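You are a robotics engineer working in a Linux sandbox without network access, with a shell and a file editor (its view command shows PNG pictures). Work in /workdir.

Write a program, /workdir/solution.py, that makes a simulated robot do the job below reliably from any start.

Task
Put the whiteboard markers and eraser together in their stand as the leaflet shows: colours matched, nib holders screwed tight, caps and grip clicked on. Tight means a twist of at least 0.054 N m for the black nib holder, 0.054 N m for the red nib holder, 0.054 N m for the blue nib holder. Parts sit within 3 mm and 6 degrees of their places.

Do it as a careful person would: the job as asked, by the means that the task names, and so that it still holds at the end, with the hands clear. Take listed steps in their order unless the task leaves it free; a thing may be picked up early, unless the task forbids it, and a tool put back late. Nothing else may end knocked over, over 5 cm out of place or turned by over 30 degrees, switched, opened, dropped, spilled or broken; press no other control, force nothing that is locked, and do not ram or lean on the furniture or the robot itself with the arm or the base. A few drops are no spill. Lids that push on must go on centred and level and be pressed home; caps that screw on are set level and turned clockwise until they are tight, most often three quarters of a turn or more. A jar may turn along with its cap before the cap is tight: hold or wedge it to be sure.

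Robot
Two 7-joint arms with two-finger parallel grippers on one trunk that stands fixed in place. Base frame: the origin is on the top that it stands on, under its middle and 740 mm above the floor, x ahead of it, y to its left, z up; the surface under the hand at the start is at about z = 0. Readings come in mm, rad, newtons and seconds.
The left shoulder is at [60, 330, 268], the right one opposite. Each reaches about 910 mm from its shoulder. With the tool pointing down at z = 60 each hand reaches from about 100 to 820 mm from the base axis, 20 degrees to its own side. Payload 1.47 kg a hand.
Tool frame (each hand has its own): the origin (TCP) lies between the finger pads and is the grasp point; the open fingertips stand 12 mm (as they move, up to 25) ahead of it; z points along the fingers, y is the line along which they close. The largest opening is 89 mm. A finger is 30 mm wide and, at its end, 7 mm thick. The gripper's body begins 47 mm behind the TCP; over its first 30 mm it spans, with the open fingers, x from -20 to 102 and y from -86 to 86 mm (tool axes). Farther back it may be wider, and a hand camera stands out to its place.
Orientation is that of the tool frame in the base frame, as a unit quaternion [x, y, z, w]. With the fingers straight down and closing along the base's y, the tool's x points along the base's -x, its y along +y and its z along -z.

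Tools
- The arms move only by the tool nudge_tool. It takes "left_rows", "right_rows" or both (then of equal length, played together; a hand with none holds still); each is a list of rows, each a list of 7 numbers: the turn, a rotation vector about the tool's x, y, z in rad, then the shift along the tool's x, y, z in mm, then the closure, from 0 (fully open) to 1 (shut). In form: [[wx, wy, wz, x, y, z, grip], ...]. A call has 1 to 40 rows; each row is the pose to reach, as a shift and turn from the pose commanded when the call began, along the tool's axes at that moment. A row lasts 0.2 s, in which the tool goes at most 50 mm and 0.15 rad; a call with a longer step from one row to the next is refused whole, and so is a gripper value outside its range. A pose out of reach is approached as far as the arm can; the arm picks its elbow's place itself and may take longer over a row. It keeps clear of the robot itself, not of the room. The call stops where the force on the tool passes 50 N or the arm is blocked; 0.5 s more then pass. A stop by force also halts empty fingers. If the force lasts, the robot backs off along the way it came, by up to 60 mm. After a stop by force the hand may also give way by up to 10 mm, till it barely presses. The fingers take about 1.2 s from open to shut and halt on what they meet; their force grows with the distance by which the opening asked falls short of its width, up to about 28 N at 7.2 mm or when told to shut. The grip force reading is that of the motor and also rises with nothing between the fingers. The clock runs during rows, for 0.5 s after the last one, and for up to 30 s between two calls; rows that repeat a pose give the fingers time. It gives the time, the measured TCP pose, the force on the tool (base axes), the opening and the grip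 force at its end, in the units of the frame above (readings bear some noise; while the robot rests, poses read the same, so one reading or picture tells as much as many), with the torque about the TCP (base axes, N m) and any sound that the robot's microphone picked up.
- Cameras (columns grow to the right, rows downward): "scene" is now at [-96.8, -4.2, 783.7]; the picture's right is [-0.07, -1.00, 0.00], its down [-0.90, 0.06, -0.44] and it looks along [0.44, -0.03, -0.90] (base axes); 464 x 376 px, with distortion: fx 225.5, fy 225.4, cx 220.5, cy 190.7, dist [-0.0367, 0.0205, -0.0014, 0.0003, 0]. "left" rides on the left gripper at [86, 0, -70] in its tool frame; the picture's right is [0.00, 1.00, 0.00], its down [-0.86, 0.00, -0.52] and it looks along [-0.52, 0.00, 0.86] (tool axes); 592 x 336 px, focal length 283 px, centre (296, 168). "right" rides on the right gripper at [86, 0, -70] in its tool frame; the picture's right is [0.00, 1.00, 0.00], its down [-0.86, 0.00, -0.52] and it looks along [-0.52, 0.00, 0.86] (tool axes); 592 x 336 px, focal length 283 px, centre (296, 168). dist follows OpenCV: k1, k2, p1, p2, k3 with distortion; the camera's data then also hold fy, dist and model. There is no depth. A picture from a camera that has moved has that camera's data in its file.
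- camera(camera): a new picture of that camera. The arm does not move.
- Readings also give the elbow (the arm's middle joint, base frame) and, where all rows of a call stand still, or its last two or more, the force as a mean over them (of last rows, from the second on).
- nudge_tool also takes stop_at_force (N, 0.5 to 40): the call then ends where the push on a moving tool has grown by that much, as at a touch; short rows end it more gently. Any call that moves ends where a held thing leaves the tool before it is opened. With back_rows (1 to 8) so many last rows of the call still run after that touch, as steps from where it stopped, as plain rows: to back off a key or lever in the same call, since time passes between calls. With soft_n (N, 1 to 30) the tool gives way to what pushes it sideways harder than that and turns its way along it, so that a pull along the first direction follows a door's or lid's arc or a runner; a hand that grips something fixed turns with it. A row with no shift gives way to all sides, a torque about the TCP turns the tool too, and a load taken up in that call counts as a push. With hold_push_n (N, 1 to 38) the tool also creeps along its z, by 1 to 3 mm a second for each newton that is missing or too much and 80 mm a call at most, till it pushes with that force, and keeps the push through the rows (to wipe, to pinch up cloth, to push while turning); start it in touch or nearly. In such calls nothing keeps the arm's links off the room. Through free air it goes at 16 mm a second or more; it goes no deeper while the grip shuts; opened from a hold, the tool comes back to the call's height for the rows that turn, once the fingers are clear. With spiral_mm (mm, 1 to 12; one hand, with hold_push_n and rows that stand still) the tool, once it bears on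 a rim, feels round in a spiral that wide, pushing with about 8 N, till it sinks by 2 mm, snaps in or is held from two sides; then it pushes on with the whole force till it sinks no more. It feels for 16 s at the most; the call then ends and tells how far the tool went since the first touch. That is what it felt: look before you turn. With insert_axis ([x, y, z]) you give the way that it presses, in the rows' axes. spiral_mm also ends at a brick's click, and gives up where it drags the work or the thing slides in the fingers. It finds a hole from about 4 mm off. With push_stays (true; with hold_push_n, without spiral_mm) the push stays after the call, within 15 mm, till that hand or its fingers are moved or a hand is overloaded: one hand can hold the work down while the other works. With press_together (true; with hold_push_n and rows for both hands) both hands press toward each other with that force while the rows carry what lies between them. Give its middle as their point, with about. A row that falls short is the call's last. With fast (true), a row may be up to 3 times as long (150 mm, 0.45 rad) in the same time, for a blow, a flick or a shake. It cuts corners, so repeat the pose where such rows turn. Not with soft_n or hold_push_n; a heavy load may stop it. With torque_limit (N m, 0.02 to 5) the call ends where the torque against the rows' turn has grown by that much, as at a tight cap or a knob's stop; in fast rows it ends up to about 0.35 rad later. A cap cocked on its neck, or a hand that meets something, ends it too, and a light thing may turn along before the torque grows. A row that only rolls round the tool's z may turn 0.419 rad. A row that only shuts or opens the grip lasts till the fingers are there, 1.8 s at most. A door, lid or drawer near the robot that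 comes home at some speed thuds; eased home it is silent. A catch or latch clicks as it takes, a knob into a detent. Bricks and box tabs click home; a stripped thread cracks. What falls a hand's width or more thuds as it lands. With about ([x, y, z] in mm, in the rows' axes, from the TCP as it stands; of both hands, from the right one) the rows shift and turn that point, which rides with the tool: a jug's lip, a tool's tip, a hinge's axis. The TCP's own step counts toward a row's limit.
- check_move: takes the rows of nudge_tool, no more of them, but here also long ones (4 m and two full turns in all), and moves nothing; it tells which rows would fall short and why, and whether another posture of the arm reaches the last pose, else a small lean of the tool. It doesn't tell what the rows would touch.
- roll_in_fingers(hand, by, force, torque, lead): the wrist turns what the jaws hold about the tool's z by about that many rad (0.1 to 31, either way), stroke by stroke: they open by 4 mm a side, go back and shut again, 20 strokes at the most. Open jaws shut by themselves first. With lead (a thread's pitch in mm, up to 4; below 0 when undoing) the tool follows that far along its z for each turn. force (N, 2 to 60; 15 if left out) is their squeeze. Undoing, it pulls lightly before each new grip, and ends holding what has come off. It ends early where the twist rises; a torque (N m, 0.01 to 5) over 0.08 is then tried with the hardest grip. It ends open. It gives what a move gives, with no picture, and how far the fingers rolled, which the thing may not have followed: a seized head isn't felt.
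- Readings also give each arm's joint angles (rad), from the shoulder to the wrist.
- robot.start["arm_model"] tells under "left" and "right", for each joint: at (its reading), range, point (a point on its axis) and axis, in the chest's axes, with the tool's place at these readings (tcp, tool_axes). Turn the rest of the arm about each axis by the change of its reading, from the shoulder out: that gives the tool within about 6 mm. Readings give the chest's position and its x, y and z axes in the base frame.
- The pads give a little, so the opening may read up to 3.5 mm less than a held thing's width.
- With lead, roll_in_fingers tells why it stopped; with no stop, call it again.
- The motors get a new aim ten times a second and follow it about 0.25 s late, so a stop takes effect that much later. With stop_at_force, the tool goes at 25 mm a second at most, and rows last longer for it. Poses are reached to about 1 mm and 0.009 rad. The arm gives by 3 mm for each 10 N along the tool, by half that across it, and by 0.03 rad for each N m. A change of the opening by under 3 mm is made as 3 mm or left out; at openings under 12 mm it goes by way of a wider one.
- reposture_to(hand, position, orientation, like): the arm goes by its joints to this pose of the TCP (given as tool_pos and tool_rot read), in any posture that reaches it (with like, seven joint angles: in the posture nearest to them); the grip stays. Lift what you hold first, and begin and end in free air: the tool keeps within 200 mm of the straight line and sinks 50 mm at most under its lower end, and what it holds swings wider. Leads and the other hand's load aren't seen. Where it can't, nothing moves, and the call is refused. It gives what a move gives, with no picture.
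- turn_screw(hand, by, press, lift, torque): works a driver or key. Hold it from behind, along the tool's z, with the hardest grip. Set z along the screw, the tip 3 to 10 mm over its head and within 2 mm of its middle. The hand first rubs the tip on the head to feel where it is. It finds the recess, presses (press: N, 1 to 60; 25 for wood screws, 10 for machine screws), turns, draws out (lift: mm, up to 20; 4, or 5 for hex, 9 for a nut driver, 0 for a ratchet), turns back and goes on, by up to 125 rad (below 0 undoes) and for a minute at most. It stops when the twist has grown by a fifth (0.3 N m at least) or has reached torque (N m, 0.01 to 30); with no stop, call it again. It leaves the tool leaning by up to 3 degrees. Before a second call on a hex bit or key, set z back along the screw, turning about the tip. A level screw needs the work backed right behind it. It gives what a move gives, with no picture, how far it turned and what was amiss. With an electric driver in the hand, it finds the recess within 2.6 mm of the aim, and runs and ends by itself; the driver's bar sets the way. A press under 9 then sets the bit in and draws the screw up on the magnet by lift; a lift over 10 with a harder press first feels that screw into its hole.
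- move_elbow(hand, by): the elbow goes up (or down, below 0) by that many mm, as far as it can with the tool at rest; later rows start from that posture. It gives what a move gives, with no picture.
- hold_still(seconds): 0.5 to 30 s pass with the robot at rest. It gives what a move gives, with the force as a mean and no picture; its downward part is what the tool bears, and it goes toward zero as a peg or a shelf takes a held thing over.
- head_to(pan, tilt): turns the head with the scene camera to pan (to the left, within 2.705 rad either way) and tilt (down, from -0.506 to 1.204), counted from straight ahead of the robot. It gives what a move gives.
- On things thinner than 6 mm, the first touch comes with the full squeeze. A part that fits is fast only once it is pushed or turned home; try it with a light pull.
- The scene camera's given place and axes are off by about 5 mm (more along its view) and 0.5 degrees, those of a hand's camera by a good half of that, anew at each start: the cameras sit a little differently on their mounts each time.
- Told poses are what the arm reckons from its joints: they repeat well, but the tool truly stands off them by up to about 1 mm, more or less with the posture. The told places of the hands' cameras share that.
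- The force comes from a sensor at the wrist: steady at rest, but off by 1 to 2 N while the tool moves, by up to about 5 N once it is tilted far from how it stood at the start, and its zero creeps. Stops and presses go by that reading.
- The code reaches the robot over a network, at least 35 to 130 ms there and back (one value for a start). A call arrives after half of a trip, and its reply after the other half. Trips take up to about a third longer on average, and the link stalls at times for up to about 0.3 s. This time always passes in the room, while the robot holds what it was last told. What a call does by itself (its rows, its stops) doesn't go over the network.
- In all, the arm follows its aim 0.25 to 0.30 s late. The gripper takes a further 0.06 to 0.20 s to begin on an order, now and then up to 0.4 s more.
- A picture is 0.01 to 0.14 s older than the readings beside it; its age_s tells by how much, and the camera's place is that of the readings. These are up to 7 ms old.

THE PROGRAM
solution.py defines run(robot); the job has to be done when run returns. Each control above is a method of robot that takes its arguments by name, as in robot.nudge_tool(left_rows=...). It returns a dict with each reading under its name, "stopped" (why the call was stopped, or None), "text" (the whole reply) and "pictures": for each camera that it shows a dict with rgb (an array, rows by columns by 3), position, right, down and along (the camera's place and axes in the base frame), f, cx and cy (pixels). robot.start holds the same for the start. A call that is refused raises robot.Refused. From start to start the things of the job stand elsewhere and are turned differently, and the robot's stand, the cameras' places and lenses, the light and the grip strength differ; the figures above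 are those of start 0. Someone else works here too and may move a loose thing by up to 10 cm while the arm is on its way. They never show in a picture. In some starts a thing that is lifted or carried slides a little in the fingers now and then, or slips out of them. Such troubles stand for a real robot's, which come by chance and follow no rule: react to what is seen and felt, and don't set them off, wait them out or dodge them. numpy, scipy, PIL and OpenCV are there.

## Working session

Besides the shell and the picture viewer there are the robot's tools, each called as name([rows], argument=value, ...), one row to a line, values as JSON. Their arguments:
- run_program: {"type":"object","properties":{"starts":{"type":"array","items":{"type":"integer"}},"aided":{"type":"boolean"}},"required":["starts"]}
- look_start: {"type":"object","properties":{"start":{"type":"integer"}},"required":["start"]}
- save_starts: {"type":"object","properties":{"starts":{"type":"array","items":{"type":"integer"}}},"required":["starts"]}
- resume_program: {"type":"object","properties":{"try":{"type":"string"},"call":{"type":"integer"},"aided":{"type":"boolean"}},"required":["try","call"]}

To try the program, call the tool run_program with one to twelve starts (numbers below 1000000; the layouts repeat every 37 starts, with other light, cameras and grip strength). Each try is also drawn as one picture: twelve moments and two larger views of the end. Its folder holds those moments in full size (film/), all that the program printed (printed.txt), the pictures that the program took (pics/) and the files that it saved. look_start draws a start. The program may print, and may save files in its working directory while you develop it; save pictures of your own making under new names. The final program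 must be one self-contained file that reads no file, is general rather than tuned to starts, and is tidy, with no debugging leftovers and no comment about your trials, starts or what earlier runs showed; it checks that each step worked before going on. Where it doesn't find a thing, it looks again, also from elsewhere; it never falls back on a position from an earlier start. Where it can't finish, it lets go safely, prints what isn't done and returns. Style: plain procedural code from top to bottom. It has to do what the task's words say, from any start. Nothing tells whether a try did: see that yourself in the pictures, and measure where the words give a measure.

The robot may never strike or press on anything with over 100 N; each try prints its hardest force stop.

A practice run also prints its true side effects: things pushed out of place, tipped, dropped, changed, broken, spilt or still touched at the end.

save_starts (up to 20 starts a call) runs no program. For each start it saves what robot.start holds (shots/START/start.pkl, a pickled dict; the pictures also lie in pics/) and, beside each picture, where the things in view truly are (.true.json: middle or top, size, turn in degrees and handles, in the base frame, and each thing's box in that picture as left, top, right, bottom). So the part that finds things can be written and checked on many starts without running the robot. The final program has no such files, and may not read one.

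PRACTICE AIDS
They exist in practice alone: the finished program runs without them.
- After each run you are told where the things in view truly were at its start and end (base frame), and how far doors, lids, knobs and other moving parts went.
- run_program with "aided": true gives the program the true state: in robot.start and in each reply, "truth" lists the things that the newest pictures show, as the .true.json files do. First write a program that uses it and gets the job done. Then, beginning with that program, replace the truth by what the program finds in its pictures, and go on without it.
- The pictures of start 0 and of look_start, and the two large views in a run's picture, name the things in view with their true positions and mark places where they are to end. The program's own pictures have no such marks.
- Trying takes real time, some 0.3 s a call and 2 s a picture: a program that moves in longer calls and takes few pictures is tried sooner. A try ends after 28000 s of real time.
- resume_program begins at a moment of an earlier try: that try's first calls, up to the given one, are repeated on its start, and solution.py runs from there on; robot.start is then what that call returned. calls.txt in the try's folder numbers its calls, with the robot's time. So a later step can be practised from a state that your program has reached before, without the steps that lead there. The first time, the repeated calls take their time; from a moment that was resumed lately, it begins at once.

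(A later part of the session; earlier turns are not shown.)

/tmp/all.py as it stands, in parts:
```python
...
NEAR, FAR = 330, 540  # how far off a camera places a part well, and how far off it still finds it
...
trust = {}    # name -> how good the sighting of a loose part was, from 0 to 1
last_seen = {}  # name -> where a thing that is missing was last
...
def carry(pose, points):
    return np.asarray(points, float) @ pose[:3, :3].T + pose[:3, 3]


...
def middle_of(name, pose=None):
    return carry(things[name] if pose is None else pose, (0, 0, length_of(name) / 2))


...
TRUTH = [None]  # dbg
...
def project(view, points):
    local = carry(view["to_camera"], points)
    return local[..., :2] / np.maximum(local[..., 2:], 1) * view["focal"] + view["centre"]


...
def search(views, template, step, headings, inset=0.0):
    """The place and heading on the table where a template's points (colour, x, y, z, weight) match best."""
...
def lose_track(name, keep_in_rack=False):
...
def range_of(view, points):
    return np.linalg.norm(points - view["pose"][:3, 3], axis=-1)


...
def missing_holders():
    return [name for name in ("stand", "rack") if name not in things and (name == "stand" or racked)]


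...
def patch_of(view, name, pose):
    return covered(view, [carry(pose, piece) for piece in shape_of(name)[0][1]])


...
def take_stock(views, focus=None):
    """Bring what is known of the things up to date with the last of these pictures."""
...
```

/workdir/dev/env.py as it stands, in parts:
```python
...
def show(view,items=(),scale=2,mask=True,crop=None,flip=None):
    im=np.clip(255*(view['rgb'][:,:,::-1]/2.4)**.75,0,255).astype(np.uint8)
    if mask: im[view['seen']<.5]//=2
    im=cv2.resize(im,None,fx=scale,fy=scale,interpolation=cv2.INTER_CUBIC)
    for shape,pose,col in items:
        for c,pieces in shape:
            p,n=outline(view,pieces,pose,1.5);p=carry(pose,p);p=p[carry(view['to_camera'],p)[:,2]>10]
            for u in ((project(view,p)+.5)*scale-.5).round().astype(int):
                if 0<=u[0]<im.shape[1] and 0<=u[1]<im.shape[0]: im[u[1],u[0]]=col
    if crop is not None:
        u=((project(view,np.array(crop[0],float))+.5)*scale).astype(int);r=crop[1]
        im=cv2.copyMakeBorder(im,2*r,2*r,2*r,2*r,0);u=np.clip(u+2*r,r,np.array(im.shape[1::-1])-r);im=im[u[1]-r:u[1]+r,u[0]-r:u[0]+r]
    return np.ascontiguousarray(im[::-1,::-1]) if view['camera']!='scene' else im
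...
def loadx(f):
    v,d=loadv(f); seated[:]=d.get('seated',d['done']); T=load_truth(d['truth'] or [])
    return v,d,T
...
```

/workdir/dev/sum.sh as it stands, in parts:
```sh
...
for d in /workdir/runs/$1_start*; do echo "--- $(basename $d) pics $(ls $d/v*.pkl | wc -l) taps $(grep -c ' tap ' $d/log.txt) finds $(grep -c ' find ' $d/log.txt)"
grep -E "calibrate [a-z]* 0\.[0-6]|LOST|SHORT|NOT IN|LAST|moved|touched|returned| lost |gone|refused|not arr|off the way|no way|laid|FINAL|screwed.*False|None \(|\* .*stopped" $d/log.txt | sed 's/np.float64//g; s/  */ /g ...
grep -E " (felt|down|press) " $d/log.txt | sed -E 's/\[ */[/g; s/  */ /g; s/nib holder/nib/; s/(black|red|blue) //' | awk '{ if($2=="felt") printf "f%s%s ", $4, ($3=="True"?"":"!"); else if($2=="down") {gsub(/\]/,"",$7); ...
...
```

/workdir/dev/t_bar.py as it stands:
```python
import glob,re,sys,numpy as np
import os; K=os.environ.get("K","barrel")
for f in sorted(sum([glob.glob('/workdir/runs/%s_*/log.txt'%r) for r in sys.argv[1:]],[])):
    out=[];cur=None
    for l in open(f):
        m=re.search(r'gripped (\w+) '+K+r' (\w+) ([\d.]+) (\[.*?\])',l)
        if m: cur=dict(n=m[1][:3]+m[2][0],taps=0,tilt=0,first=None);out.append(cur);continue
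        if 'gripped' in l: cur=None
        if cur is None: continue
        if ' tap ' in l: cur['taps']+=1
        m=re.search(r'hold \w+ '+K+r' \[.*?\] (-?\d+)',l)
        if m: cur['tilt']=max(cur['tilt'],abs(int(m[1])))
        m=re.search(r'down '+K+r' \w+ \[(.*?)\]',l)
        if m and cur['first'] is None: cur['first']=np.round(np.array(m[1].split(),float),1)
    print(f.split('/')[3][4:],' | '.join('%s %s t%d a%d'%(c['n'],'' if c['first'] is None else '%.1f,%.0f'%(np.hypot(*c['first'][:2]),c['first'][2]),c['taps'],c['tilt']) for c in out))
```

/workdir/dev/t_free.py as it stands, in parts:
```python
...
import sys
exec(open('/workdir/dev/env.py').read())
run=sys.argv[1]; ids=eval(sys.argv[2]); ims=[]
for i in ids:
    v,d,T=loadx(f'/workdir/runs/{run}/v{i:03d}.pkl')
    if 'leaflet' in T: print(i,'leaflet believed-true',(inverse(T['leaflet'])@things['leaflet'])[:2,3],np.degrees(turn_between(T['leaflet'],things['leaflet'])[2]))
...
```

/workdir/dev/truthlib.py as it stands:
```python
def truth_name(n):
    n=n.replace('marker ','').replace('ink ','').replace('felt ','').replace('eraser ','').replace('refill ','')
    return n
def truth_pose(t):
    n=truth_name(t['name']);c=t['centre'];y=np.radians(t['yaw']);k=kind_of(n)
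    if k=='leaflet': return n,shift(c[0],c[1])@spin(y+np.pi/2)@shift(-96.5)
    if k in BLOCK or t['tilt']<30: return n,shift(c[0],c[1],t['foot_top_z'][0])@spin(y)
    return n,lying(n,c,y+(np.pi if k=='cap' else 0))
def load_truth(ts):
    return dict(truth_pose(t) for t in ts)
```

run_program(starts=[63,64,65,66,68,69,73,75], aided=true)

```text
start 63: the program ran to its end; ended at 1213 s after 701 calls; force stops 0; side effects: none; picture: runs/036_start63/film.png
truly, at the start (base frame, mm): marker stand middle [407.0, -31.0, 18.0], turned -94.0 degrees; black marker barrel middle [165.0, 74.0, 48.0], turned -109.0 degrees; black ink cartridge middle [201.0, 3.0, 49.0], turned -109.0 degrees; red marker barrel middle [148.0, 21.0, 48.0], turned -109.0 degrees; red ink cartridge middle [236.0, 108.0, 49.0], turned -109.0 degrees; blue marker barrel middle [183.0, 126.0, 48.0], turned -109.0 degrees; blue ink cartridge middle [218.0, 55.0, 49.0], turned -109.0 degrees; felt pad middle [221.0, -275.0, 9.0], turned -65.0 degrees; black nib holder middle [384.0, -650.0, 9.0], turned 54.0 degrees; black marker cap middle [266.0, -408.0, 11.0], turned -174.0 degrees; red nib holder middle [269.0, -140.0, 9.0], turned 92.0 degrees; red marker cap middle [349.0, -306.0, 11.0], turned 173.0 degrees; blue nib holder middle [333.0, -377.0, 9.0], turned -41.0 degrees; eraser grip middle [315.0, -512.0, 10.0], turned -165.0 degrees; refill rack middle [192.0, 65.0, 15.0], turned -109.0 degrees; leaflet middle [631.0, -294.0, 133.0], turned -78.0 degrees
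truly, at the end (base frame, mm): marker stand middle [407.0, -31.0, 18.0], turned -94.0 degrees; black marker barrel middle [423.0, 89.0, 51.0], turned -124.0 degrees; red marker barrel middle [419.0, 31.0, 51.0], turned 96.0 degrees; blue marker barrel middle [416.0, -27.0, 51.0], turned -145.0 degrees; blue ink cartridge middle [130.0, -153.0, 44.0], turned 34.0 degrees; felt pad middle [221.0, -275.0, 9.0], turned -65.0 degrees; black nib holder middle [384.0, -650.0, 9.0], turned 54.0 degrees; black marker cap middle [266.0, -408.0, 11.0], turned -174.0 degrees; red nib holder middle [269.0, -140.0, 9.0], turned 92.0 degrees; red marker cap middle [349.0, -306.0, 11.0], turned 173.0 degrees; blue nib holder middle [333.0, -377.0, 9.0], turned -41.0 degrees; blue marker cap middle [116.0, -464.0, 11.0], turned -47.0 degrees; eraser grip middle [315.0, -512.0, 10.0], turned -165.0 degrees

start 64: the program ran to its end; ended at 1373 s after 814 calls; force stops 0; side effects: none; picture: runs/036_start64/film.png
truly, at the start (base frame, mm): marker stand middle [275.0, 50.0, 18.0], turned -90.0 degrees; black marker barrel middle [249.0, 372.0, 48.0], turned -63.0 degrees; black ink cartridge middle [324.0, 348.0, 49.0], turned -63.0 degrees; red marker barrel middle [274.0, 323.0, 48.0], turned -63.0 degrees; red ink cartridge middle [274.0, 446.0, 49.0], turned -63.0 degrees; blue marker barrel middle [224.0, 421.0, 48.0], turned -63.0 degrees; blue ink cartridge middle [299.0, 397.0, 49.0], turned -63.0 degrees; felt pad middle [470.0, -99.0, 9.0], turned -165.0 degrees; black nib holder middle [160.0, 83.0, 9.0], turned -36.0 degrees; black marker cap middle [268.0, -142.0, 11.0], turned -105.0 degrees; red nib holder middle [372.0, 7.0,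 9.0], turned 164.0 degrees; red marker cap middle [584.0, -88.0, 11.0], turned 41.0 degrees; blue nib holder middle [217.0, -236.0, 9.0], turned 166.0 degrees; blue marker cap middle [121.0, -171.0, 11.0], turned -3.0 degrees; eraser grip middle [402.0, -243.0, 10.0], turned -41.0 degrees; refill rack middle [274.0, 385.0, 15.0], turned -63.0 degrees
truly, at the end (base frame, mm): marker stand middle [275.0, 50.0, 18.0], turned -90.0 degrees; black marker barrel middle [283.0, 170.0, 51.0], turned -30.0 degrees; black ink cartridge middle [267.0, 159.0, 80.0], turned -105.0 degrees; red marker barrel middle [282.0, 112.0, 51.0], turned -39.0 degrees; red ink cartridge middle [271.0, 125.0, 80.0], turned -124.0 degrees; blue marker barrel middle [282.0, 54.0, 51.0], turned -143.0 degrees; felt pad middle [453.0, -38.0, 9.0], turned 175.0 degrees; black nib holder middle [160.0, 83.0, 9.0], turned -36.0 degrees; black marker cap middle [268.0, -142.0, 11.0], turned -105.0 degrees; red nib holder middle [372.0, 7.0, 9.0], turned 164.0 degrees; red marker cap middle [584.0, -88.0, 11.0], turned 41.0 degrees; blue nib holder middle [217.0, -236.0, 9.0], turned 166.0 degrees; blue marker cap middle [121.0, -171.0, 11.0], turned -3.0 degrees; eraser grip middle [402.0, -243.0, 10.0], turned -41.0 degrees; leaflet middle [594.0, 190.0, 133.0], turned -90.0 degrees; refill rack middle [271.0, 384.0, 15.0], turned -63.0 degrees

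start 65: the program ran to its end; ended at 886 s after 469 calls; force stops 0; side effects: none; picture: runs/036_start65/film.png
truly, at the start (base frame, mm): marker stand middle [279.0, -55.0, 18.0], turned 91.0 degrees; black marker barrel middle [277.0, 310.0, 48.0], turned -79.0 degrees; black ink cartridge middle [343.0, 267.0, 49.0], turned -79.0 degrees; red marker barrel middle [288.0, 256.0, 48.0], turned -79.0 degrees; red ink cartridge middle [321.0, 375.0, 49.0], turned -79.0 degrees; blue marker barrel middle [266.0, 364.0, 48.0], turned -79.0 degrees; blue ink cartridge middle [332.0, 321.0, 49.0], turned -79.0 degrees; felt pad middle [388.0, 153.0, 9.0], turned -79.0 degrees; black nib holder middle [339.0, -291.0, 9.0], turned 39.0 degrees; black marker cap middle [363.0, -225.0, 11.0], turned -124.0 degrees; red nib holder middle [156.0, -115.0, 9.0], turned 36.0 degrees; red marker cap middle [218.0, -430.0, 11.0], turned 79.0 degrees; blue nib holder middle [180.0, -15.0, 9.0], turned -122.0 degrees; blue marker cap middle [354.0, -107.0, 11.0], turned -146.0 degrees; eraser grip middle [517.0, -227.0, 10.0], turned 64.0 degrees; refill rack middle [304.0, 316.0, 15.0], turned -79.0 degrees
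truly, at the end (base frame, mm): marker stand middle [277.0, -53.0, 18.0], turned 90.0 degrees; black marker barrel middle [270.0, -173.0, 51.0], turned -60.0 degrees; black ink cartridge middle [270.0, -172.0, 56.0], turned -137.0 degrees; red marker barrel middle [269.0, -115.0, 51.0], turned -89.0 degrees; blue marker barrel middle [269.0, -57.0, 51.0], turned -178.0 degrees; blue ink cartridge middle [270.0, -57.0, 56.0], turned 55.0 degrees; felt pad middle [388.0, 153.0, 9.0], turned -79.0 degrees; black nib holder middle [339.0, -291.0, 9.0], turned 39.0 degrees; black marker cap middle [363.0, -225.0, 11.0], turned -124.0 degrees; red nib holder middle [156.0, -115.0, 9.0], turned 36.0 degrees; red marker cap middle [218.0, -430.0, 11.0], turned 79.0 degrees; blue nib holder middle [180.0, -15.0, 9.0], turned -122.0 degrees; blue marker cap middle [354.0, -107.0, 11.0], turned -146.0 degrees; eraser grip middle [517.0, -227.0, 10.0], turned 64.0 degrees

start 66: the program ran to its end; ended at 902 s after 503 calls; force stops 0; side effects: none; picture: runs/036_start66/film.png
truly, at the start (base frame, mm): marker stand middle [367.0, 284.0, 18.0], turned 168.0 degrees; black marker barrel middle [665.0, 171.0, 48.0], turned -167.0 degrees; black ink cartridge middle [624.0, 105.0, 49.0], turned -167.0 degrees; red marker barrel middle [612.0, 159.0, 48.0], turned -167.0 degrees; red ink cartridge middle [731.0, 129.0, 49.0], turned -167.0 degrees; blue marker barrel middle [719.0, 184.0, 48.0], turned -167.0 degrees; blue ink cartridge middle [678.0, 117.0, 49.0], turned -167.0 degrees; felt pad middle [443.0, 46.0, 9.0], turned -81.0 degrees; black nib holder middle [249.0, -103.0, 9.0], turned -72.0 degrees; black marker cap middle [342.0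, -61.0, 11.0], turned 3.0 degrees; red nib holder middle [592.0, -20.0, 9.0], turned 108.0 degrees; red marker cap middle [382.0, -127.0, 11.0], turned -5.0 degrees; blue nib holder middle [191.0, 101.0, 9.0], turned 11.0 degrees; blue marker cap middle [484.0, 135.0, 11.0], turned -3.0 degrees; eraser grip middle [193.0, -206.0, 10.0], turned 140.0 degrees; refill rack middle [671.0, 144.0, 15.0], turned -167.0 degrees
truly, at the end (base frame, mm): marker stand middle [367.0, 284.0, 18.0], turned 168.0 degrees; black marker barrel middle [644.0, 162.0, 40.0], turned -81.0 degrees; black ink cartridge middle [624.0, 106.0, 49.0], turned -168.0 degrees; red marker barrel middle [426.0, 264.0, 51.0], turned -144.0 degrees; red ink cartridge middle [427.0, 264.0, 56.0], turned -114.0 degrees; blue marker barrel middle [369.0, 275.0, 51.0], turned -161.0 degrees; blue ink cartridge middle [369.0, 275.0, 56.0], turned -178.0 degrees; felt pad middle [443.0, 46.0, 9.0], turned -81.0 degrees; black nib holder middle [249.0, -103.0, 9.0], turned -72.0 degrees; black marker cap middle [342.0, -61.0, 11.0], turned 3.0 degrees; red nib holder middle [592.0, -20.0, 9.0], turned 108.0 degrees; red marker cap middle [382.0, -127.0, 11.0], turned -5.0 degrees; blue nib holder middle [191.0, 101.0, 9.0], turned 11.0 degrees; blue marker cap middle [484.0, 135.0, 11.0], turned -3.0 degrees; eraser grip middle [193.0, -206.0, 10.0], turned 140.0 degrees; leaflet middle [620.0, -269.0, 133.0], turned -176.0 degrees

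start 68: the program ran to its end; ended at 416 s after 219 calls; force stops 0; side effects: none; picture: runs/036_start68/film.png
truly, at the start (base frame, mm): marker stand middle [275.0, 62.0, 18.0], turned 2.0 degrees; black marker barrel middle [320.0, 212.0, 48.0], turned -52.0 degrees; black ink cartridge middle [398.0, 204.0, 49.0], turned -52.0 degrees; red marker barrel middle [354.0, 169.0, 48.0], turned -52.0 degrees; red ink cartridge middle [331.0, 290.0, 49.0], turned -52.0 degrees; blue marker barrel middle [287.0, 256.0, 48.0], turned -52.0 degrees; blue ink cartridge middle [365.0, 247.0, 49.0], turned -52.0 degrees; felt pad middle [473.0, -41.0, 9.0], turned -94.0 degrees; black marker cap middle [237.0, -332.0, 11.0], turned 128.0 degrees; red nib holder middle [274.0, -135.0, 9.0], turned -134.0 degrees; red marker cap middle [495.0, -356.0, 11.0], turned -101.0 degrees; blue nib holder middle [398.0, -251.0, 9.0], turned 8.0 degrees; blue marker cap middle [340.0, -98.0, 11.0], turned 53.0 degrees; eraser grip middle [349.0, -472.0, 10.0], turned -78.0 degrees; refill rack middle [343.0, 230.0, 15.0], turned -52.0 degrees; leaflet middle [628.0, 28.0, 133.0], turned -95.0 degrees
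truly, at the end (base frame, mm): marker stand middle [274.0, 58.0, 18.0], turned 3.0 degrees; black marker barrel middle [154.0, 60.0, 51.0], turned -57.0 degrees; black ink cartridge middle [154.0, 60.0, 56.0], turned -36.0 degrees; red marker barrel middle [211.0, 63.0, 51.0], turned -74.0 degrees; blue marker barrel middle [269.0, 66.0, 51.0], turned -58.0 degrees; blue ink cartridge middle [269.0, 65.0, 56.0], turned -66.0 degrees; felt pad middle [473.0, -41.0, 9.0], turned -94.0 degrees; black nib holder middle [138.0, -434.0, 9.0], turned -29.0 degrees; black marker cap middle [237.0, -332.0, 11.0], turned 128.0 degrees; red nib holder middle [274.0, -135.0, 9.0], turned -134.0 degrees; red marker cap middle [495.0, -356.0, 11.0], turned -101.0 degrees; blue nib holder middle [398.0, -251.0, 9.0], turned 8.0 degrees; blue marker cap middle [340.0, -98.0, 11.0], turned 53.0 degrees; eraser grip middle [349.0, -472.0, 10.0], turned -78.0 degrees

start 69: the program ran to its end; ended at 1464 s after 792 calls; force stops 0; side effects: none; picture: runs/036_start69/film.png
truly, at the start (base frame, mm): marker stand middle [275.0, -50.0, 18.0], turned -90.0 degrees; black marker barrel middle [286.0, 220.0, 48.0], turned -56.0 degrees; black ink cartridge middle [364.0, 206.0, 49.0], turned -56.0 degrees; red marker barrel middle [317.0, 174.0, 48.0], turned -56.0 degrees; red ink cartridge middle [302.0, 297.0, 49.0], turned -56.0 degrees; blue marker barrel middle [256.0, 266.0, 48.0], turned -56.0 degrees; blue ink cartridge middle [333.0, 251.0, 49.0], turned -56.0 degrees; felt pad middle [390.0, -249.0, 9.0], turned -132.0 degrees; black nib holder middle [149.0, -212.0, 9.0], turned 164.0 degrees; black marker cap middle [154.0, -39.0, 11.0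], turned -131.0 degrees; red nib holder middle [425.0, -47.0, 9.0], turned 115.0 degrees; red marker cap middle [392.0, -121.0, 11.0], turned -63.0 degrees; blue nib holder middle [92.0, -60.0, 9.0], turned -86.0 degrees; blue marker cap middle [364.0, 46.0, 11.0], turned 124.0 degrees; eraser grip middle [360.0, -412.0, 10.0], turned 31.0 degrees; refill rack middle [310.0, 236.0, 15.0], turned -56.0 degrees
truly, at the end (base frame, mm): marker stand middle [275.0, -50.0, 18.0], turned -90.0 degrees; black marker barrel middle [283.0, 70.0, 51.0], turned -60.0 degrees; black ink cartridge middle [263.0, 49.0, 80.0], turned -50.0 degrees; red marker barrel middle [283.0, 12.0, 51.0], turned 176.0 degrees; blue marker barrel middle [283.0, -46.0, 51.0], turned -77.0 degrees; felt pad middle [441.0, -296.0, 9.0], turned -133.0 degrees; black nib holder middle [149.0, -212.0, 9.0], turned 164.0 degrees; black marker cap middle [154.0, -39.0, 11.0], turned -131.0 degrees; red nib holder middle [425.0, -47.0, 9.0], turned 115.0 degrees; red marker cap middle [392.0, -121.0, 11.0], turned -63.0 degrees; blue nib holder middle [92.0, -60.0, 9.0], turned -86.0 degrees; blue marker cap middle [364.0, 46.0, 11.0], turned 124.0 degrees; eraser grip middle [360.0, -412.0, 10.0], turned 31.0 degrees

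start 73: the program ran to its end; ended at 402 s after 192 calls; force stops 0; side effects: none; picture: runs/036_start73/film.png
truly, at the start (base frame, mm): marker stand middle [225.0, 100.0, 18.0], turned -90.0 degrees; black marker barrel middle [316.0, 362.0, 48.0], turned -68.0 degrees; black ink cartridge middle [388.0, 332.0, 49.0], turned -68.0 degrees; red marker barrel middle [336.0, 311.0, 48.0], turned -68.0 degrees; red ink cartridge middle [348.0, 434.0, 49.0], turned -68.0 degrees; blue marker barrel middle [296.0, 413.0, 48.0], turned -68.0 degrees; blue ink cartridge middle [368.0, 383.0, 49.0], turned -68.0 degrees; felt pad middle [342.0, 88.0, 9.0], turned -33.0 degrees; black nib holder middle [337.0, -48.0, 9.0], turned -14.0 degrees; black marker cap middle [53.0, -208.0, 11.0], turned -9.0 degrees; red nib holder middle [267.0, -283.0, 9.0], turned -135.0 degrees; red marker cap middle [140.0, 22.0, 11.0], turned 63.0 degrees; blue nib holder middle [323.0, -227.0, 9.0], turned -57.0 degrees; blue marker cap middle [311.0, -167.0, 11.0], turned 57.0 degrees; eraser grip middle [508.0, -129.0, 10.0], turned 128.0 degrees; leaflet middle [550.0, 272.0, 133.0], turned -88.0 degrees
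truly, at the end (base frame, mm): marker stand middle [225.0, 95.0, 18.0], turned -90.0 degrees; black marker barrel middle [233.0, 215.0, 51.0], turned -33.0 degrees; red marker barrel middle [232.0, 157.0, 51.0], turned -106.0 degrees; red ink cartridge middle [232.0, 157.0, 56.0], turned -116.0 degrees; blue marker barrel middle [232.0, 99.0, 51.0], turned -121.0 degrees; blue ink cartridge middle [232.0, 99.0, 56.0], turned 64.0 degrees; felt pad middle [392.0, 47.0, 9.0], turned -33.0 degrees; black nib holder middle [337.0, -48.0, 9.0], turned -14.0 degrees; black marker cap middle [53.0, -208.0, 11.0], turned -9.0 degrees; red nib holder middle [267.0, -283.0, 9.0], turned -135.0 degrees; red marker cap middle [140.0, 22.0, 11.0], turned 63.0 degrees; blue nib holder middle [323.0, -227.0, 9.0], turned -57.0 degrees; blue marker cap middle [311.0, -167.0, 11.0], turned 57.0 degrees; eraser grip middle [508.0, -129.0, 10.0], turned 128.0 degrees

start 75: the program ran to its end; ended at 1440 s after 766 calls; force stops 0; side effects: none; picture: runs/036_start75/film.png
truly, at the start (base frame, mm): marker stand middle [186.0, -234.0, 18.0], turned 97.0 degrees; black marker barrel middle [183.0, -516.0, 48.0], turned 89.0 degrees; black ink cartridge middle [128.0, -459.0, 49.0], turned 89.0 degrees; red marker barrel middle [184.0, -461.0, 48.0], turned 89.0 degrees; red ink cartridge middle [126.0, -569.0, 49.0], turned 89.0 degrees; blue marker barrel middle [182.0, -571.0, 48.0], turned 89.0 degrees; blue ink cartridge middle [127.0, -514.0, 49.0], turned 89.0 degrees; felt pad middle [376.0, -12.0, 9.0], turned -101.0 degrees; black nib holder middle [158.0, -39.0, 9.0], turned -176.0 degrees; black marker cap middle [93.0, 80.0, 11.0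], turned -17.0 degrees; red nib holder middle [79.0, -38.0, 9.0], turned 167.0 degrees; red marker cap middle [-35.0, -108.0, 11.0], turned -61.0 degrees; blue nib holder middle [350.0, 114.0, 9.0], turned -47.0 degrees; blue marker cap middle [11.0, -234.0, 11.0], turned 88.0 degrees; eraser grip middle [190.0, 88.0, 10.0], turned -58.0 degrees; refill rack middle [155.0, -515.0, 15.0], turned 89.0 degrees
truly, at the end (base frame, mm): marker stand middle [181.0, -234.0, 18.0], turned 96.0 degrees; black marker barrel middle [187.0, -354.0, 51.0], turned -54.0 degrees; red marker barrel middle [181.0, -296.0, 51.0], turned 155.0 degrees; red ink cartridge middle [203.0, -284.0, 80.0], turned 149.0 degrees; blue marker barrel middle [173.0, -239.0, 51.0], turned -172.0 degrees; felt pad middle [377.0, -11.0, 9.0], turned -101.0 degrees; black nib holder middle [158.0, -39.0, 9.0], turned -176.0 degrees; black marker cap middle [93.0, 80.0, 11.0], turned -17.0 degrees; red nib holder middle [79.0, -38.0, 9.0], turned 167.0 degrees; red marker cap middle [-35.0, -108.0, 11.0], turned -61.0 degrees; blue nib holder middle [350.0, 114.0, 9.0], turned -47.0 degrees; blue marker cap middle [11.0, -234.0, 11.0], turned 88.0 degrees; eraser grip middle [190.0, 88.0, 10.0], turned -58.0 degrees
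```

```bash
cd /workdir; for s in 63 64 69; do echo "#### $s"; grep -E "=====|DROP|LOST|plan |gripped|down |laid|LAST|NOT IN|rake|FINAL|returned|SHORT|not arrived|moved|touched" runs/036_start$s/log.txt | sed 's/np.float64//g; s/  */ /g' | cut -c1-110 | awk '/cartridge/{c=1} {print}' | head -70; done
```

```text
#### 63
 22.1 refused reposture_to it found no way there; nothing moved
 22.1 refused reposture_to it found no way there; nothing moved
 22.1 refused reposture_to it found no way there; nothing moved
 22.1 refused reposture_to it found no way there; nothing moved
 213.3 ===== black barrel
 213.3 plan black barrel right (0.0, (0.18), (0.22))
 225.8 gripped black barrel right 20.4 [ 0.49 -0.26 -0.1 ] [-0.1 -0.6 0.1]
 243.4 down barrel True [0.3 0.13 0. ] [ 0.1 -0.7 0.8] 20.4
 246.6 ===== red barrel
 246.6 plan red barrel right (0.0, (0.27), (0.16))
 257.6 gripped red barrel right 20.4 [0.52 0.6 0.1 ] [ 0.1 -0.3 0.4]
 263.4 DROP red barrel 1 [408.8 28.1 154.5]
 266.2 LOST red barrel [408.8 28.2 154.4]
 278.1 plan red barrel left (0.0, (0.52), (0.5))
 299.5 gripped red barrel left 20.4 [ 0.6 -0.34 0.19] [-0.3 -0.1 0. ]
 313.2 down barrel True [ 0.89 -0.54 25.19] [-0.2 0.3 0.6] 20.4
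 318.9 down barrel True [ 0.09 -1.24 0.99] [-0.1 0.1 0.7] 20.4
 322.1 ===== blue barrel
 322.1 plan blue barrel right (0.0, (0.28), (0.25))
 350.2 gripped blue barrel right 20.8 [-0.36 -0.53 -0.6 ] [ 0. -0.1 0.1]
 364.5 down barrel True [0.58 0.94 4.7 ] [ 0.7 1. -0.3] 20.8
 367.8 ===== black cartridge
 367.8 plan black cartridge left (0.0, (0.25), (0.34))
 394.1 gripped black cartridge left 11.6 [ 0.59 -0.37 -0.54] [-0.2 0. -0.4]
 411.6 down cartridge False [-0.24 0.15 -0.64] [ 0.2 0. -0.1] 11.6
 415.6 ===== red cartridge
 415.6 plan red cartridge left (0.0, (0.3), (0.24))
 426.7 gripped red cartridge left 12.0 [-0.03 0.19 0.06] [-0.1 -0.2 -0.4]
 436.5 down cartridge True [ 0. 0.09 69.66] [-0.1 -0.3 0.1] 12.0
 451.5 down cartridge False [ 1.6 -0.91 0.46] [ 0.1 -0.3 0. ] 12.0
 455.5 ===== blue cartridge
 455.5 plan blue cartridge left (0.0, (0.2), (0.23))
 466.8 gripped blue cartridge left 12.0 [-0.48 0.2 0.06] [-0.1 0. -0.3]
 473.4 refused reposture_to it found no way there; nothing moved
 477.8 DROP blue cartridge 2 [ 130. -153.4 208.6]
 480.8 LOST blue cartridge [ 129.9 -153.4 208.6]
 578.2 plan blue cartridge left (0.2, (0.47), (0.54))
 790.1 ===== blue cartridge
 994.4 refused reposture_to it found no way there; nothing moved
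 995.6 refused reposture_to it found no way there; nothing moved
 995.6 refused reposture_to it found no way there; nothing moved
 996.8 refused reposture_to it found no way there; nothing moved
 996.8 not arrived right [ 0.04 0.11 0.5 2.1 -0.11 0.78 0.24] [-0.07 -0.02 0.45 2.18 -0.1 0.87 0.24]
1007.2 plan blue cartridge left (0.2, (0.4), (0.58))
1213.4 FINAL ['black barrel', 'red barrel', 'blue barrel', 'black cartridge', 'red cartridge']
#### 64
 57.4 ===== black barrel
 57.4 plan black barrel right (0.45, (0.68), (0.28))
 72.2 gripped black barrel right 20.9 [ 0.43 -0.75 0.06] [1.2 0. 0.5]
 83.4 down barrel True [ 0.22 -0. 26.26] [0.4 0.1 0. ] 20.9
 90.4 down barrel True [ 1.92 0.8 -0.04] [0.2 0. 0.7] 20.9
 93.5 ===== red barrel
 93.5 plan red barrel right (0.0, (1.02), (0.17))
 109.3 gripped red barrel right 20.9 [-0.01 -0.13 0.3 ] [0.2 0. 0.2]
 112.2 DROP red barrel 0 [269.6 345. 172.7]
 115.3 LOST red barrel [269.6 344.9 172.4]
 217.2 plan red barrel None (0.0, (1.02), (0.17))
 270.2 plan red barrel right (0.45, (0.51), (0.35))
 295.8 gripped red barrel right 20.9 [-0.19 -0.25 0.26] [ 0.1 -0.4 0.3]
 311.1 down barrel True [ 0.07 0.33 27.86] [ 0.1 -0.3 0.7] 20.9
 318.1 down barrel True [ 1.77 -0.57 -0.04] [0.1 0. 0.3] 20.9
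 321.4 ===== blue barrel
 321.4 plan blue barrel left (0.75, (0.66), (0.33))
 348.0 gripped blue barrel left 20.9 [-0.3 -0.56 -0.14] [0.1 0.1 0.4]
 359.7 down barrel True [-0.2 -0.06 27.66] [-0.5 -0.4 0.9] 20.9
 367.8 down barrel True [ 0.7 -2.96 -0.44] [-0.7 -0.1 0.4] 20.9
 371.4 ===== black cartridge
 371.4 plan black cartridge left (0.0, (0.4), (0.48))
 382.2 gripped black cartridge left 11.7 [-0.09 -0.58 0.36] [ 0.1 0.6 -0.3]
 387.0 DROP black cartridge 1 [266.4 158.9 246.7]
 390.0 LOST black cartridge [266.5 158.8 246.8]
 570.4 ===== red cartridge
 570.4 plan red cartridge left (0.0, (0.53), (0.45))
 583.3 gripped red cartridge left 12.1 [ 0.31 0.64 -0.24] [ 0.2 0.4 -0.5]
 596.8 down cartridge True [-0.12 -0.93 69.36] [0.1 0.2 1. ] 12.1
 640.9 down cartridge True [ 1.15 0.05 69.16] [-0.2 0.2 0.7] 12.1
 665.2 down cartridge True [-0.95 3.15 63.36] [-0.3 0.5 0.5] 12.1
 672.7 down cartridge True [-2.75 3.75 11.36] [0.4 0.7 0.6] 12.1
 676.5 NOT IN PLACE red cartridge
 768.1 returned red cartridge [283.22 114.98 12. ]
 768.1 ===== blue cartridge
 768.1 plan blue cartridge left (0.0, (0.58), (0.43))
 788.6 gripped blue cartridge left 12.1 [-0.54 0.46 0.36] [0.1 0.2 0.5]
 804.8 down cartridge False [-0.51 0.29 -0.74] [ 0.2 0.1 -0.2] 12.1
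 808.8 ===== black cartridge
1002.5 plan black cartridge None (0.0, (0.58), (0.43))
1013.4 rake black cartridge [0.32 0.6 0.03] [0.3 0. 0.2] [-27.21 75.23 0. ] [-0.34 0.05 -0.94]
1017.2 raked black cartridge [0.23 0.26 0.13] [ 0.3 -0.1 0.2]
1166.0 plan black cartridge None (0.0, (0.58), (0.43))
1373.2 FINAL ['black barrel', 'red barrel', 'blue barrel', 'red cartridge', 'blue cartridge']
#### 69
 16.6 ===== black barrel
 16.6 plan black barrel right (0.0, (0.32), (0.17))
 32.8 gripped black barrel right 20.8 [0.44 0.02 0.4 ] [-0.2 0. 0.5]
 47.3 down barrel True [-0.34 0.38 0.3 ] [ 0.2 -0.4 0.7] 20.8
 50.5 ===== red barrel
 50.5 plan red barrel right (0.0, (0.23), (0.17))
 61.6 gripped red barrel right 20.8 [ 0.52 -0.32 -0.4 ] [-0.1 -0.1 0.4]
 64.4 DROP red barrel 0 [302. 182.2 172.7]
 67.5 LOST red barrel [302.2 182.2 172.7]
 71.3 returned red barrel [317.36 175.33 5. ]
 71.3 plan red barrel right (0.0, (0.24), (0.18))
 82.8 touched red barrel [ 3.34 1.57 58.6 ] [ 0.2 -0.6 4.3]
 84.2 SHORT red barrel [ 3.14 0.97 59.5 ]
 85.1 plan red barrel right (0.0, (0.22), (0.2))
 97.1 gripped red barrel right 0.0 [ 0.19 -0.45 -0.4 ] [-0.3 -0.1 -0.2]
 116.8 plan red barrel left (0.0, (0.39), (0.49))
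 129.6 gripped red barrel left 20.5 [-0.51 0.58 0.09] [ 0.8 -0.2 0.7]
 144.5 down barrel True [ 0.06 0.82 30.69] [ 0.5 -0.2 -0.1] 20.5
 150.7 down barrel True [-0.34 0.92 3.79] [ 0.2 -0.3 0.9] 20.5
 153.9 ===== blue barrel
 153.9 plan blue barrel right (0.0, (0.49), (0.33))
 181.4 gripped blue barrel right 20.5 [-0.25 0.27 0.1 ] [-0.1 -0.4 0.6]
 197.4 down barrel True [ 0.5 0.19 23.9 ] [0.4 0.4 0.6] 20.5
 203.3 down barrel True [0.9 0.89 0.1 ] [0. 0. 0.7] 20.5
 206.7 ===== black cartridge
 206.7 plan black cartridge right (0.0, (0.25), (0.27))
 221.4 gripped black cartridge right 11.9 [ 0.07 -0.33 0.16] [-0.5 -0.5 0.3]
 226.5 DROP black cartridge 1 [264. 50.3 247.1]
 229.5 LOST black cartridge [264.1 50.2 246.8]
 288.2 plan black cartridge right (0.0, (0.49), (0.43))
 365.5 plan black cartridge right (0.0, (0.44), (0.42))
 388.4 plan black cartridge right (1.0, (0.77), (1.01))
 401.5 gripped black cartridge right 0.0 [-0.42 -0.22 0.06] [-0.6 -0.9 0.4]
 409.6 plan black cartridge None (1.0, (0.77), (1.01))
 421.1 gripped black cartridge right 0.0 [-0. -0.41 -0.06] [-0.3 -0.7 0.5]
 430.5 plan black cartridge None (0.3, (0.78), (0.78))
 442.1 rake black cartridge [ 0.6 -0.86 0.43] [-0.2 -0.6 0.4] [-61.18 51.54 0. ] [-0.28 -0.2 -0.94]
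 446.1 raked black cartridge [ 0.99 -0.1 0.33] [ 0.2 -0.6 0.5]
 473.6 plan black cartridge right (0.0, (0.41), (0.47))
 489.4 gripped black cartridge right 0.0 [ 0.14 -0.05 -0.2 ] [-0.1 -0.2 0.7]
 541.2 plan black cartridge right (0.0, (0.7), (0.38))
 552.1 ===== red cartridge
 552.1 plan red cartridge left (0.0, (0.56), (0.37))
 576.3 gripped red cartridge left 11.9 [-0.17 -0.39 -0.44] [ 0. 0.3 -0.2]
 594.9 down cartridge False [ 0.36 -0.15 0.16] [-0.9 -0.4 0. ] 11.9
 598.9 ===== blue cartridge
 598.9 plan blue cartridge left (0.0, (0.27), (0.23))
 612.7 gripped blue cartridge left 11.6 [-0.78 -0.18 -0.04] [-0.1 0.2 -0.3]
 631.1 down cartridge False [-0.45 0.25 0.26] [ 0.2 -0.3 0.1] 11.6
 635.4 ===== black cartridge
 635.4 plan black cartridge None (0.0, (0.27), (0.23))
 658.5 rake black cartridge [-0.06 -0.13 -0.17] [ 0.2 -0.1 0.9] [ 36.53 -71.17 0. ] [-0.25 -0.23 -0.94]
 663.1 raked black cartridge [-0.89 0.74 -0.27] [0.5 0.1 0.9]
 736.8 plan black cartridge None (0.0, (0.27), (0.23))
 750.2 rake black cartridge [-0.28 -1.23 -0.37] [0.6 0. 1. ] [ 55.54 -57.58 0. ] [-0.24 -0.24 -0.94]
 754.0 raked black cartridge [-0.02 -1.24 -0.97] [0.5 0.1 0.9]
 801.5 plan black cartridge None (0.0, (0.27), (0.23))
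 923.9 plan black cartridge None (0, (0.45), (0.45))
1092.2 plan black cartridge None (0.3, (0.55), (0.55))
1120.0 gripped black cartridge right 0.0 [-0.43 -0.64 0.66] [0.8 0.6 0.2]
1245.4 plan black cartridge right (0.0, (0.69), (0.43))
1430.7 plan black cartridge right (0.6, (0.81), (0.67))
1444.6 moved black cartridge [ -73.93 -250.39 6. ] [ -75.87 -272.39 6. ]
1444.6 plan black cartridge None (0.6, (0.81), (0.67))
1460.7 not arrived left [ 1.07 0.68 0.78 1.94 -2.22 0.49 1.99] [-1.59 0.1 -0.01 1.55 0. 1.35 2.1 ]
1460.7 FINAL ['black barrel', 'red barrel', 'blue barrel', 'red cartridge', 'blue cartridge']
```

```bash
cd /workdir; for s in 65 66 68 73 75; do echo "#### $s"; grep -E "DROP|LOST|plan |gripped|down |laid|LAST|NOT IN|rake|FINAL|returned|SHORT|not arrived|moved|touched" runs/036_start$s/log.txt | sed 's/np.float64//g; s/  */ /g' | cut -c1-100 | awk '/DROP/{n=$3" "$4; c=1} c&&($0~n || /down|FINAL/){print} /down.* [-0-9]\.[0-9 ]*\] \[/{c=0}' | head -40; done; grep -c . /dev/null; python3 dev/t_bar.py 036
```

```text
#### 65
 58.5 DROP black barrel 1 [ 264.8 -175.7 154.4]
 61.2 LOST black barrel [ 264.8 -175.8 154.2]
 71.2 plan black barrel left (0.2, (0.58), (0.48))
 100.0 gripped black barrel left 20.5 [-0.31 0.22 -0.11] [0.1 0. 0.1]
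 114.5 down barrel True [ 0.89 -0.37 28.79] [ 0. -0.4 -0.4] 20.5
 136.0 down barrel True [-0.71 0.63 2.49] [-0.4 -0.2 0.5] 20.5
 344.9 DROP blue cartridge 2 [177.3 178. 208.9]
 348.0 LOST blue cartridge [177.2 178. 208.7]
 752.0 plan blue cartridge left (0.0, (0.59), (0.45))
 757.7 moved blue cartridge [ 73.87 164.56 6. ] [175.49 178.31 0. ]
 757.7 plan blue cartridge right (0.0, (0.2), (0.4))
 809.9 plan blue cartridge left (0.2, (0.61), (0.62))
 833.1 plan blue cartridge left (0.0, (0.42), (0.47))
 859.4 gripped blue cartridge left 12.1 [-0.44 0.02 -0.4 ] [ 0.2 -0.6 0.6]
 875.1 down cartridge False [ 1.43 -0.06 -0.06] [ 0. -0.1 0. ] 12.1
 885.6 FINAL ['black barrel', 'red barrel', 'blue barrel', 'black cartridge', 'red cartridge', 'blue
#### 66
 45.4 DROP black barrel 0 [688.1 159.5 172.5]
 48.7 LOST black barrel [688.1 159.5 173.5]
 75.6 plan black barrel None (0.0, (0.46), (0.26))
 244.3 plan black barrel None (0, (1.89), (1.89))
 346.5 plan black barrel None (0, (1.85), (1.85))
 403.4 plan black barrel None (0, (1.85), (1.85))
 474.0 plan black barrel None (0.75, (0.84), (0.84))
 671.9 down barrel True [ 0.29 0.73 28.7 ] [-0.2 0. 0.6] 20.4
 679.3 down barrel True [ 0.19 -1.07 0.6 ] [-0.2 -0.1 0.7] 20.4
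#### 68
 126.5 DROP blue barrel 0 [304.9 228.7 174.1]
 129.2 LOST blue barrel [304.8 228.7 174. ]
 193.8 plan blue barrel None (0.0, (0.41), (0.15))
 203.5 plan blue barrel right (0.0, (0.3), (0.26))
 231.7 gripped blue barrel right 20.7 [-0.48 0.33 -0.2 ] [ 0. -0.2 0.7]
 242.0 down barrel True [ 0.3 0.06 26.9 ] [ 0. -0.2 0.7] 20.7
 249.3 down barrel True [ 0.8 -0.54 -0.2 ] [-0.4 0. 0.6] 20.7
 279.9 down cartridge False [-0.21 0.5 -0.54] [-0.1 0.2 0. ] 12.0
 320.4 down cartridge True [ 0.87 -0.54 70.46] [ 0.3 -0.4 1. ] 12.0
 333.6 down cartridge False [-1.23 -0.44 0.76] [ 0.4 -0.2 -0.1] 12.0
 351.4 DROP blue cartridge 0 [382.4 264.6 207.6]
 354.1 LOST blue cartridge [382.4 264.6 207.5]
 357.7 plan blue cartridge left (0.6, (0.69), (0.69))
 368.9 gripped blue cartridge left 12.0 [-0.11 -0.07 0.02] [0.4 0.2 0.2]
 382.9 down cartridge True [ 0.1 -0.94 56.17] [0.1 0.1 1.1] 12.0
 402.9 down cartridge False [-2.9 0.56 0.17] [-0.2 0.3 -0.3] 12.0
#### 73
 54.3 DROP black barrel 2 [ 180.2 -148. 173.3]
 57.1 LOST black barrel [ 180.2 -148. 173.2]
 91.4 plan black barrel right (0.0, (0.46), (0.38))
 114.5 moved black barrel [ 171.22 -148.96 10.5 ] [ 178.17 -149.03 -0. ]
 114.5 plan black barrel right (0.75, (0.3), (0.38))
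 134.0 gripped black barrel right 20.8 [-0.38 0.13 -0.14] [-0.4 -0.2 0.3]
 146.2 down barrel True [-0.49 0.74 26.06] [-0.6 1.9 -1. ] 20.8
 152.4 down barrel True [-0.19 2.24 -0.34] [-0.3 -0.2 0.6] 20.8
 183.0 down barrel True [-0.67 -0.88 27.96] [0.1 0.9 0.5] 20.8
 207.2 down barrel True [-1.47 -3.38 -0.04] [0.2 0.1 0.6] 20.8
 248.7 down barrel True [0.72 0.01 0.2 ] [-0.2 0.3 0.9] 20.8
 333.6 DROP blue cartridge 1 [252.6 76.4 247.8]
 336.6 LOST blue cartridge [252.6 76.4 247.7]
 340.3 plan blue cartridge right (0.0, (0.43), (0.53))
 369.2 gripped blue cartridge right 11.7 [ 0.24 -0.06 -0.1 ] [ 0. -0.3 0.7]
 389.1 down cartridge False [ 0.36 -0.41 -0.16] [ 0.3 0.2 -0.2] 11.7
 401.8 FINAL ['black barrel', 'red barrel', 'blue barrel', 'black cartridge', 'red cartridge', 'blue
#### 75
 103.6 DROP black barrel 2 [ 341.7 -108. 172.7]
 106.4 LOST black barrel [ 341.8 -107.9 173.9]
 124.8 plan black barrel None (0.75, (0.23), (0.97))
 139.9 gripped black barrel left 20.9 [ 0.31 -0.22 -0.2 ] [-0.3 0.1 -0.4]
 152.8 laid black barrel [ 288.76 -159.55 10.5 ]
 152.8 plan black barrel left (0.0, (0.46), (0.43))
 166.5 gripped black barrel left 20.3 [-0.16 0.09 0.19] [ 0.1 0.4 -1.1]
 182.7 down barrel True [ 0.49 -0.65 2.99] [0.1 0.3 0.4] 20.3
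 336.5 DROP red cartridge 1 [ 206.3 -285.1 246.1]
 339.5 LOST red cartridge [ 206.1 -285.1 246. ]
 475.2 plan red cartridge left (0.45, (0.3), (0.64))
 550.8 plan red cartridge left (0.9, (0.24), (0.33))
 691.9 plan red cartridge left (0.45, (0.25), (0.8))
 732.2 plan red cartridge None (0.45, (0.25), (0.8))
 792.5 plan red cartridge left (0.9, (0.27), (0.36))
1080.0 down cartridge False [-0.48 0.23 -0.56] [ 0.1 -0.1 0.1] 11.9
1161.7 plan red cartridge left (0.75, (0.48), (0.51))
1192.3 gripped red cartridge left 0.0 [ 0.74 -0.18 0.62] [-1.1 0.2 -1.2]
1440.0 FINAL ['black barrel', 'red barrel', 'blue barrel', 'black cartridge', 'blue cartridge']
0
start63 blar 0.3,0 t0 a0 | redr  t0 a101 | redl 1.0,25 t1 a0 | blur 1.1,5 t0 a0
start64 blar 0.2,26 t1 a0 | redr  t0 a0 | redr 0.3,28 t1 a0 | blul 0.2,28 t1 a0
start65 blar  t0 a93 | blal 1.0,29 t1 a0 | redr 1.5,26 t1 a0 | blur 0.1,28 t1 a0
start66 blal  t0 a0 | redl 0.8,29 t1 a0 | blul 0.9,27 t1 a0
start68 blar 0.5,1 t0 a0 | redr 0.6,24 t1 a0 | blur  t0 a0 | blur 0.3,27 t1 a0
start69 blar 0.5,0 t0 a0 | redr  t0 a0 | redr  t0 a0 | redl 0.8,31 t1 a1 | blur 0.5,24 t1 a0
start73 blar  t0 a1 | blar 0.9,26 t1 a0 | redr 1.1,28 t1 a0 | blul 0.7,0 t0 a0
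start75 blar  t0 a80 | blal  t0 a10 | blal 0.8,3 t0 a1 | redr 0.3,27 t1 a0 | blur 0.7,26 t1 a0
```

```bash
cd /workdir; cat > dev/t_drop.py <<'EOF'
# t_drop.py run... : how well dropped parts are recognised in single pictures
import sys,re
from multiprocessing import Pool
exec(open('/workdir/dev/env.py').read())
def job(a):
    run,i,name=a
    global note
    note=lambda *w:None
    v,d,T=loadx(f'/workdir/runs/{run}/v{i:03d}.pkl');TRUTH[0]=d['truth'];trust.clear();last_seen.clear()
    if name not in T or v['camera']=='scene' or missing_holders(): return None
    m=middle_of(name,T[name]);u=project(v,m)
    if not(15<u[0]<577 and 15<u[1]<321) or range_of(v,m)>FAR or carry(v['to_camera'],m)[2]<0: return None
    p=patch_of(v,name,T[name])
    if (p*v['seen']).sum()<.8*p.sum(): return None
    lose_track(name);take_stock([v])
    r='-' if name not in things else '%.0f'%np.linalg.norm(middle_of(name)-m)
    return run,name,'up' if T[name][2,2]>.9 else 'ly',round(m[2]),i,r
jobs=[]
for f in sorted(sum([glob.glob('/workdir/runs/%s*/log.txt'%r) for r in sys.argv[1:]],[])):
    run=f.split('/')[3];lost=set()
    for l in open(f):
        if m:=re.search(r'LOST (\w+ [a-z ]+) \[',l): lost.add(m[1])
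        if (m:=re.search(r'gripped (\w+ [a-z ]+) (left|right) ([\d.]+)',l)) and float(m[3])>6: lost.discard(m[1])
        if m:=re.search(r'picture (\d+)',l): jobs+=[(run,int(m[1]),n) for n in lost]
with Pool(4) as P: res=[r for r in P.map(job,jobs) if r]
G={}
for r in res: G.setdefault(r[:4],[]).append('%d:%s'%r[4:])
for k,v in G.items(): print(*k,' '.join(v))
e=[r[5] for r in res];print('good',sum(x!='-' and int(x)<9 for x in e),'bad',sum(x!='-' and int(x)>=9 for x in e),'none',e.count('-'))
EOF
nproc; time OMP_NUM_THREADS=1 python3 dev/t_drop.py 036
```

```text
2
036_start63 red barrel ly 10 35:2 36:-
036_start63 blue cartridge up 44 49:- 50:- 51:- 58:64 59:- 60:- 62:- 64:- 66:- 68:- 74:- 76:- 77:- 78:- 80:- 81:- 82:- 84:- 89:- 92:- 98:- 99:- 103:- 104:63 105:- 106:- 108:- 112:- 115:- 116:- 123:- 124:- 125:- 126:-
036_start64 red barrel up 73 11:- 12:- 13:- 16:- 17:- 18:- 19:- 20:- 21:- 22:- 23:- 25:- 26:46 27:- 28:- 29:- 30:- 31:3 32:-
036_start64 black cartridge up 80 40:- 41:- 44:- 46:- 49:- 51:- 53:- 54:- 55:- 57:- 59:- 62:- 64:- 65:- 66:- 67:- 68:- 69:- 72:- 73:- 74:- 78:- 79:- 80:- 82:- 83:- 84:- 88:- 89:- 90:- 92:- 93:- 95:- 96:- 97:- 99:- 101:- 105:- 106:- 108:- 109:- 117:- 122:- 124:- 127:- 129:- 134:130 136:- 137:- 139:- 140:- 141:- 143:- 146:- 147:- 151:- 153:- 157:- 159:-
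036_start65 black barrel ly 10 9:2 10:-
036_start65 blue cartridge up 44 26:- 28:- 30:- 33:- 35:- 36:- 38:- 40:- 42:- 44:- 49:- 50:- 51:- 53:- 55:- 57:- 58:- 62:- 63:- 64:- 65:72 66:3 67:- 68:- 70:62 71:-
036_start65 blue cartridge ly 6 72:2 73:13
036_start66 black barrel up 73 7:- 8:- 9:- 10:109 12:- 16:- 18:- 20:- 21:- 23:- 25:- 26:- 27:- 29:107 31:- 33:- 35:- 38:- 40:- 41:36 42:- 43:- 45:- 48:- 50:- 51:36 52:- 54:- 58:- 59:- 61:- 62:35 63:- 64:- 65:- 67:- 68:- 69:- 70:- 72:- 74:- 75:- 77:- 80:- 83:- 84:- 87:- 90:-
036_start66 black barrel ly 10 91:- 94:30 95:30 96:30 97:30 98:30 99:- 100:30 101:- 102:30 104:- 105:30 106:45
036_start68 blue barrel up 73 13:- 17:- 18:- 21:- 22:47 23:- 24:2 25:-
036_start68 blue cartridge ly 6 35:3 36:1
036_start69 red barrel up 73 8:-
036_start69 red barrel up 72 9:-
036_start69 red barrel ly 10 10:2 11:1 12:-
036_start69 black cartridge up 80 19:- 20:- 22:- 24:136 25:- 28:- 30:- 32:- 33:- 34:- 48:- 55:- 60:- 61:- 63:454 64:- 68:- 72:- 80:- 81:113 85:- 87:- 89:- 91:- 92:- 93:122 97:- 101:- 102:- 103:- 104:- 105:- 106:- 110:- 113:- 114:368 118:- 124:- 125:- 126:- 128:346 132:- 134:- 138:- 140:- 144:429
036_start73 black barrel up 43 7:- 8:- 9:47 10:2 11:-
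036_start73 blue cartridge ly 6 27:1 28:19
036_start75 black barrel ly 10 10:- 11:8 12:-
036_start75 red cartridge up 80 29:- 30:- 31:- 32:- 33:- 34:- 35:65 40:65 41:- 43:- 44:- 46:- 47:- 50:- 51:- 52:- 54:69 55:- 57:- 58:149 62:- 64:- 65:56 68:- 72:- 75:- 77:- 79:- 81:- 82:- 87:- 91:- 92:- 93:- 96:- 98:- 101:- 103:60 107:- 111:- 112:- 113:- 115:- 116:- 117:- 122:- 127:-
good 13 bad 37 none 273
real	4m0.107s
user	7m41.107s
sys	0m4.587s
```

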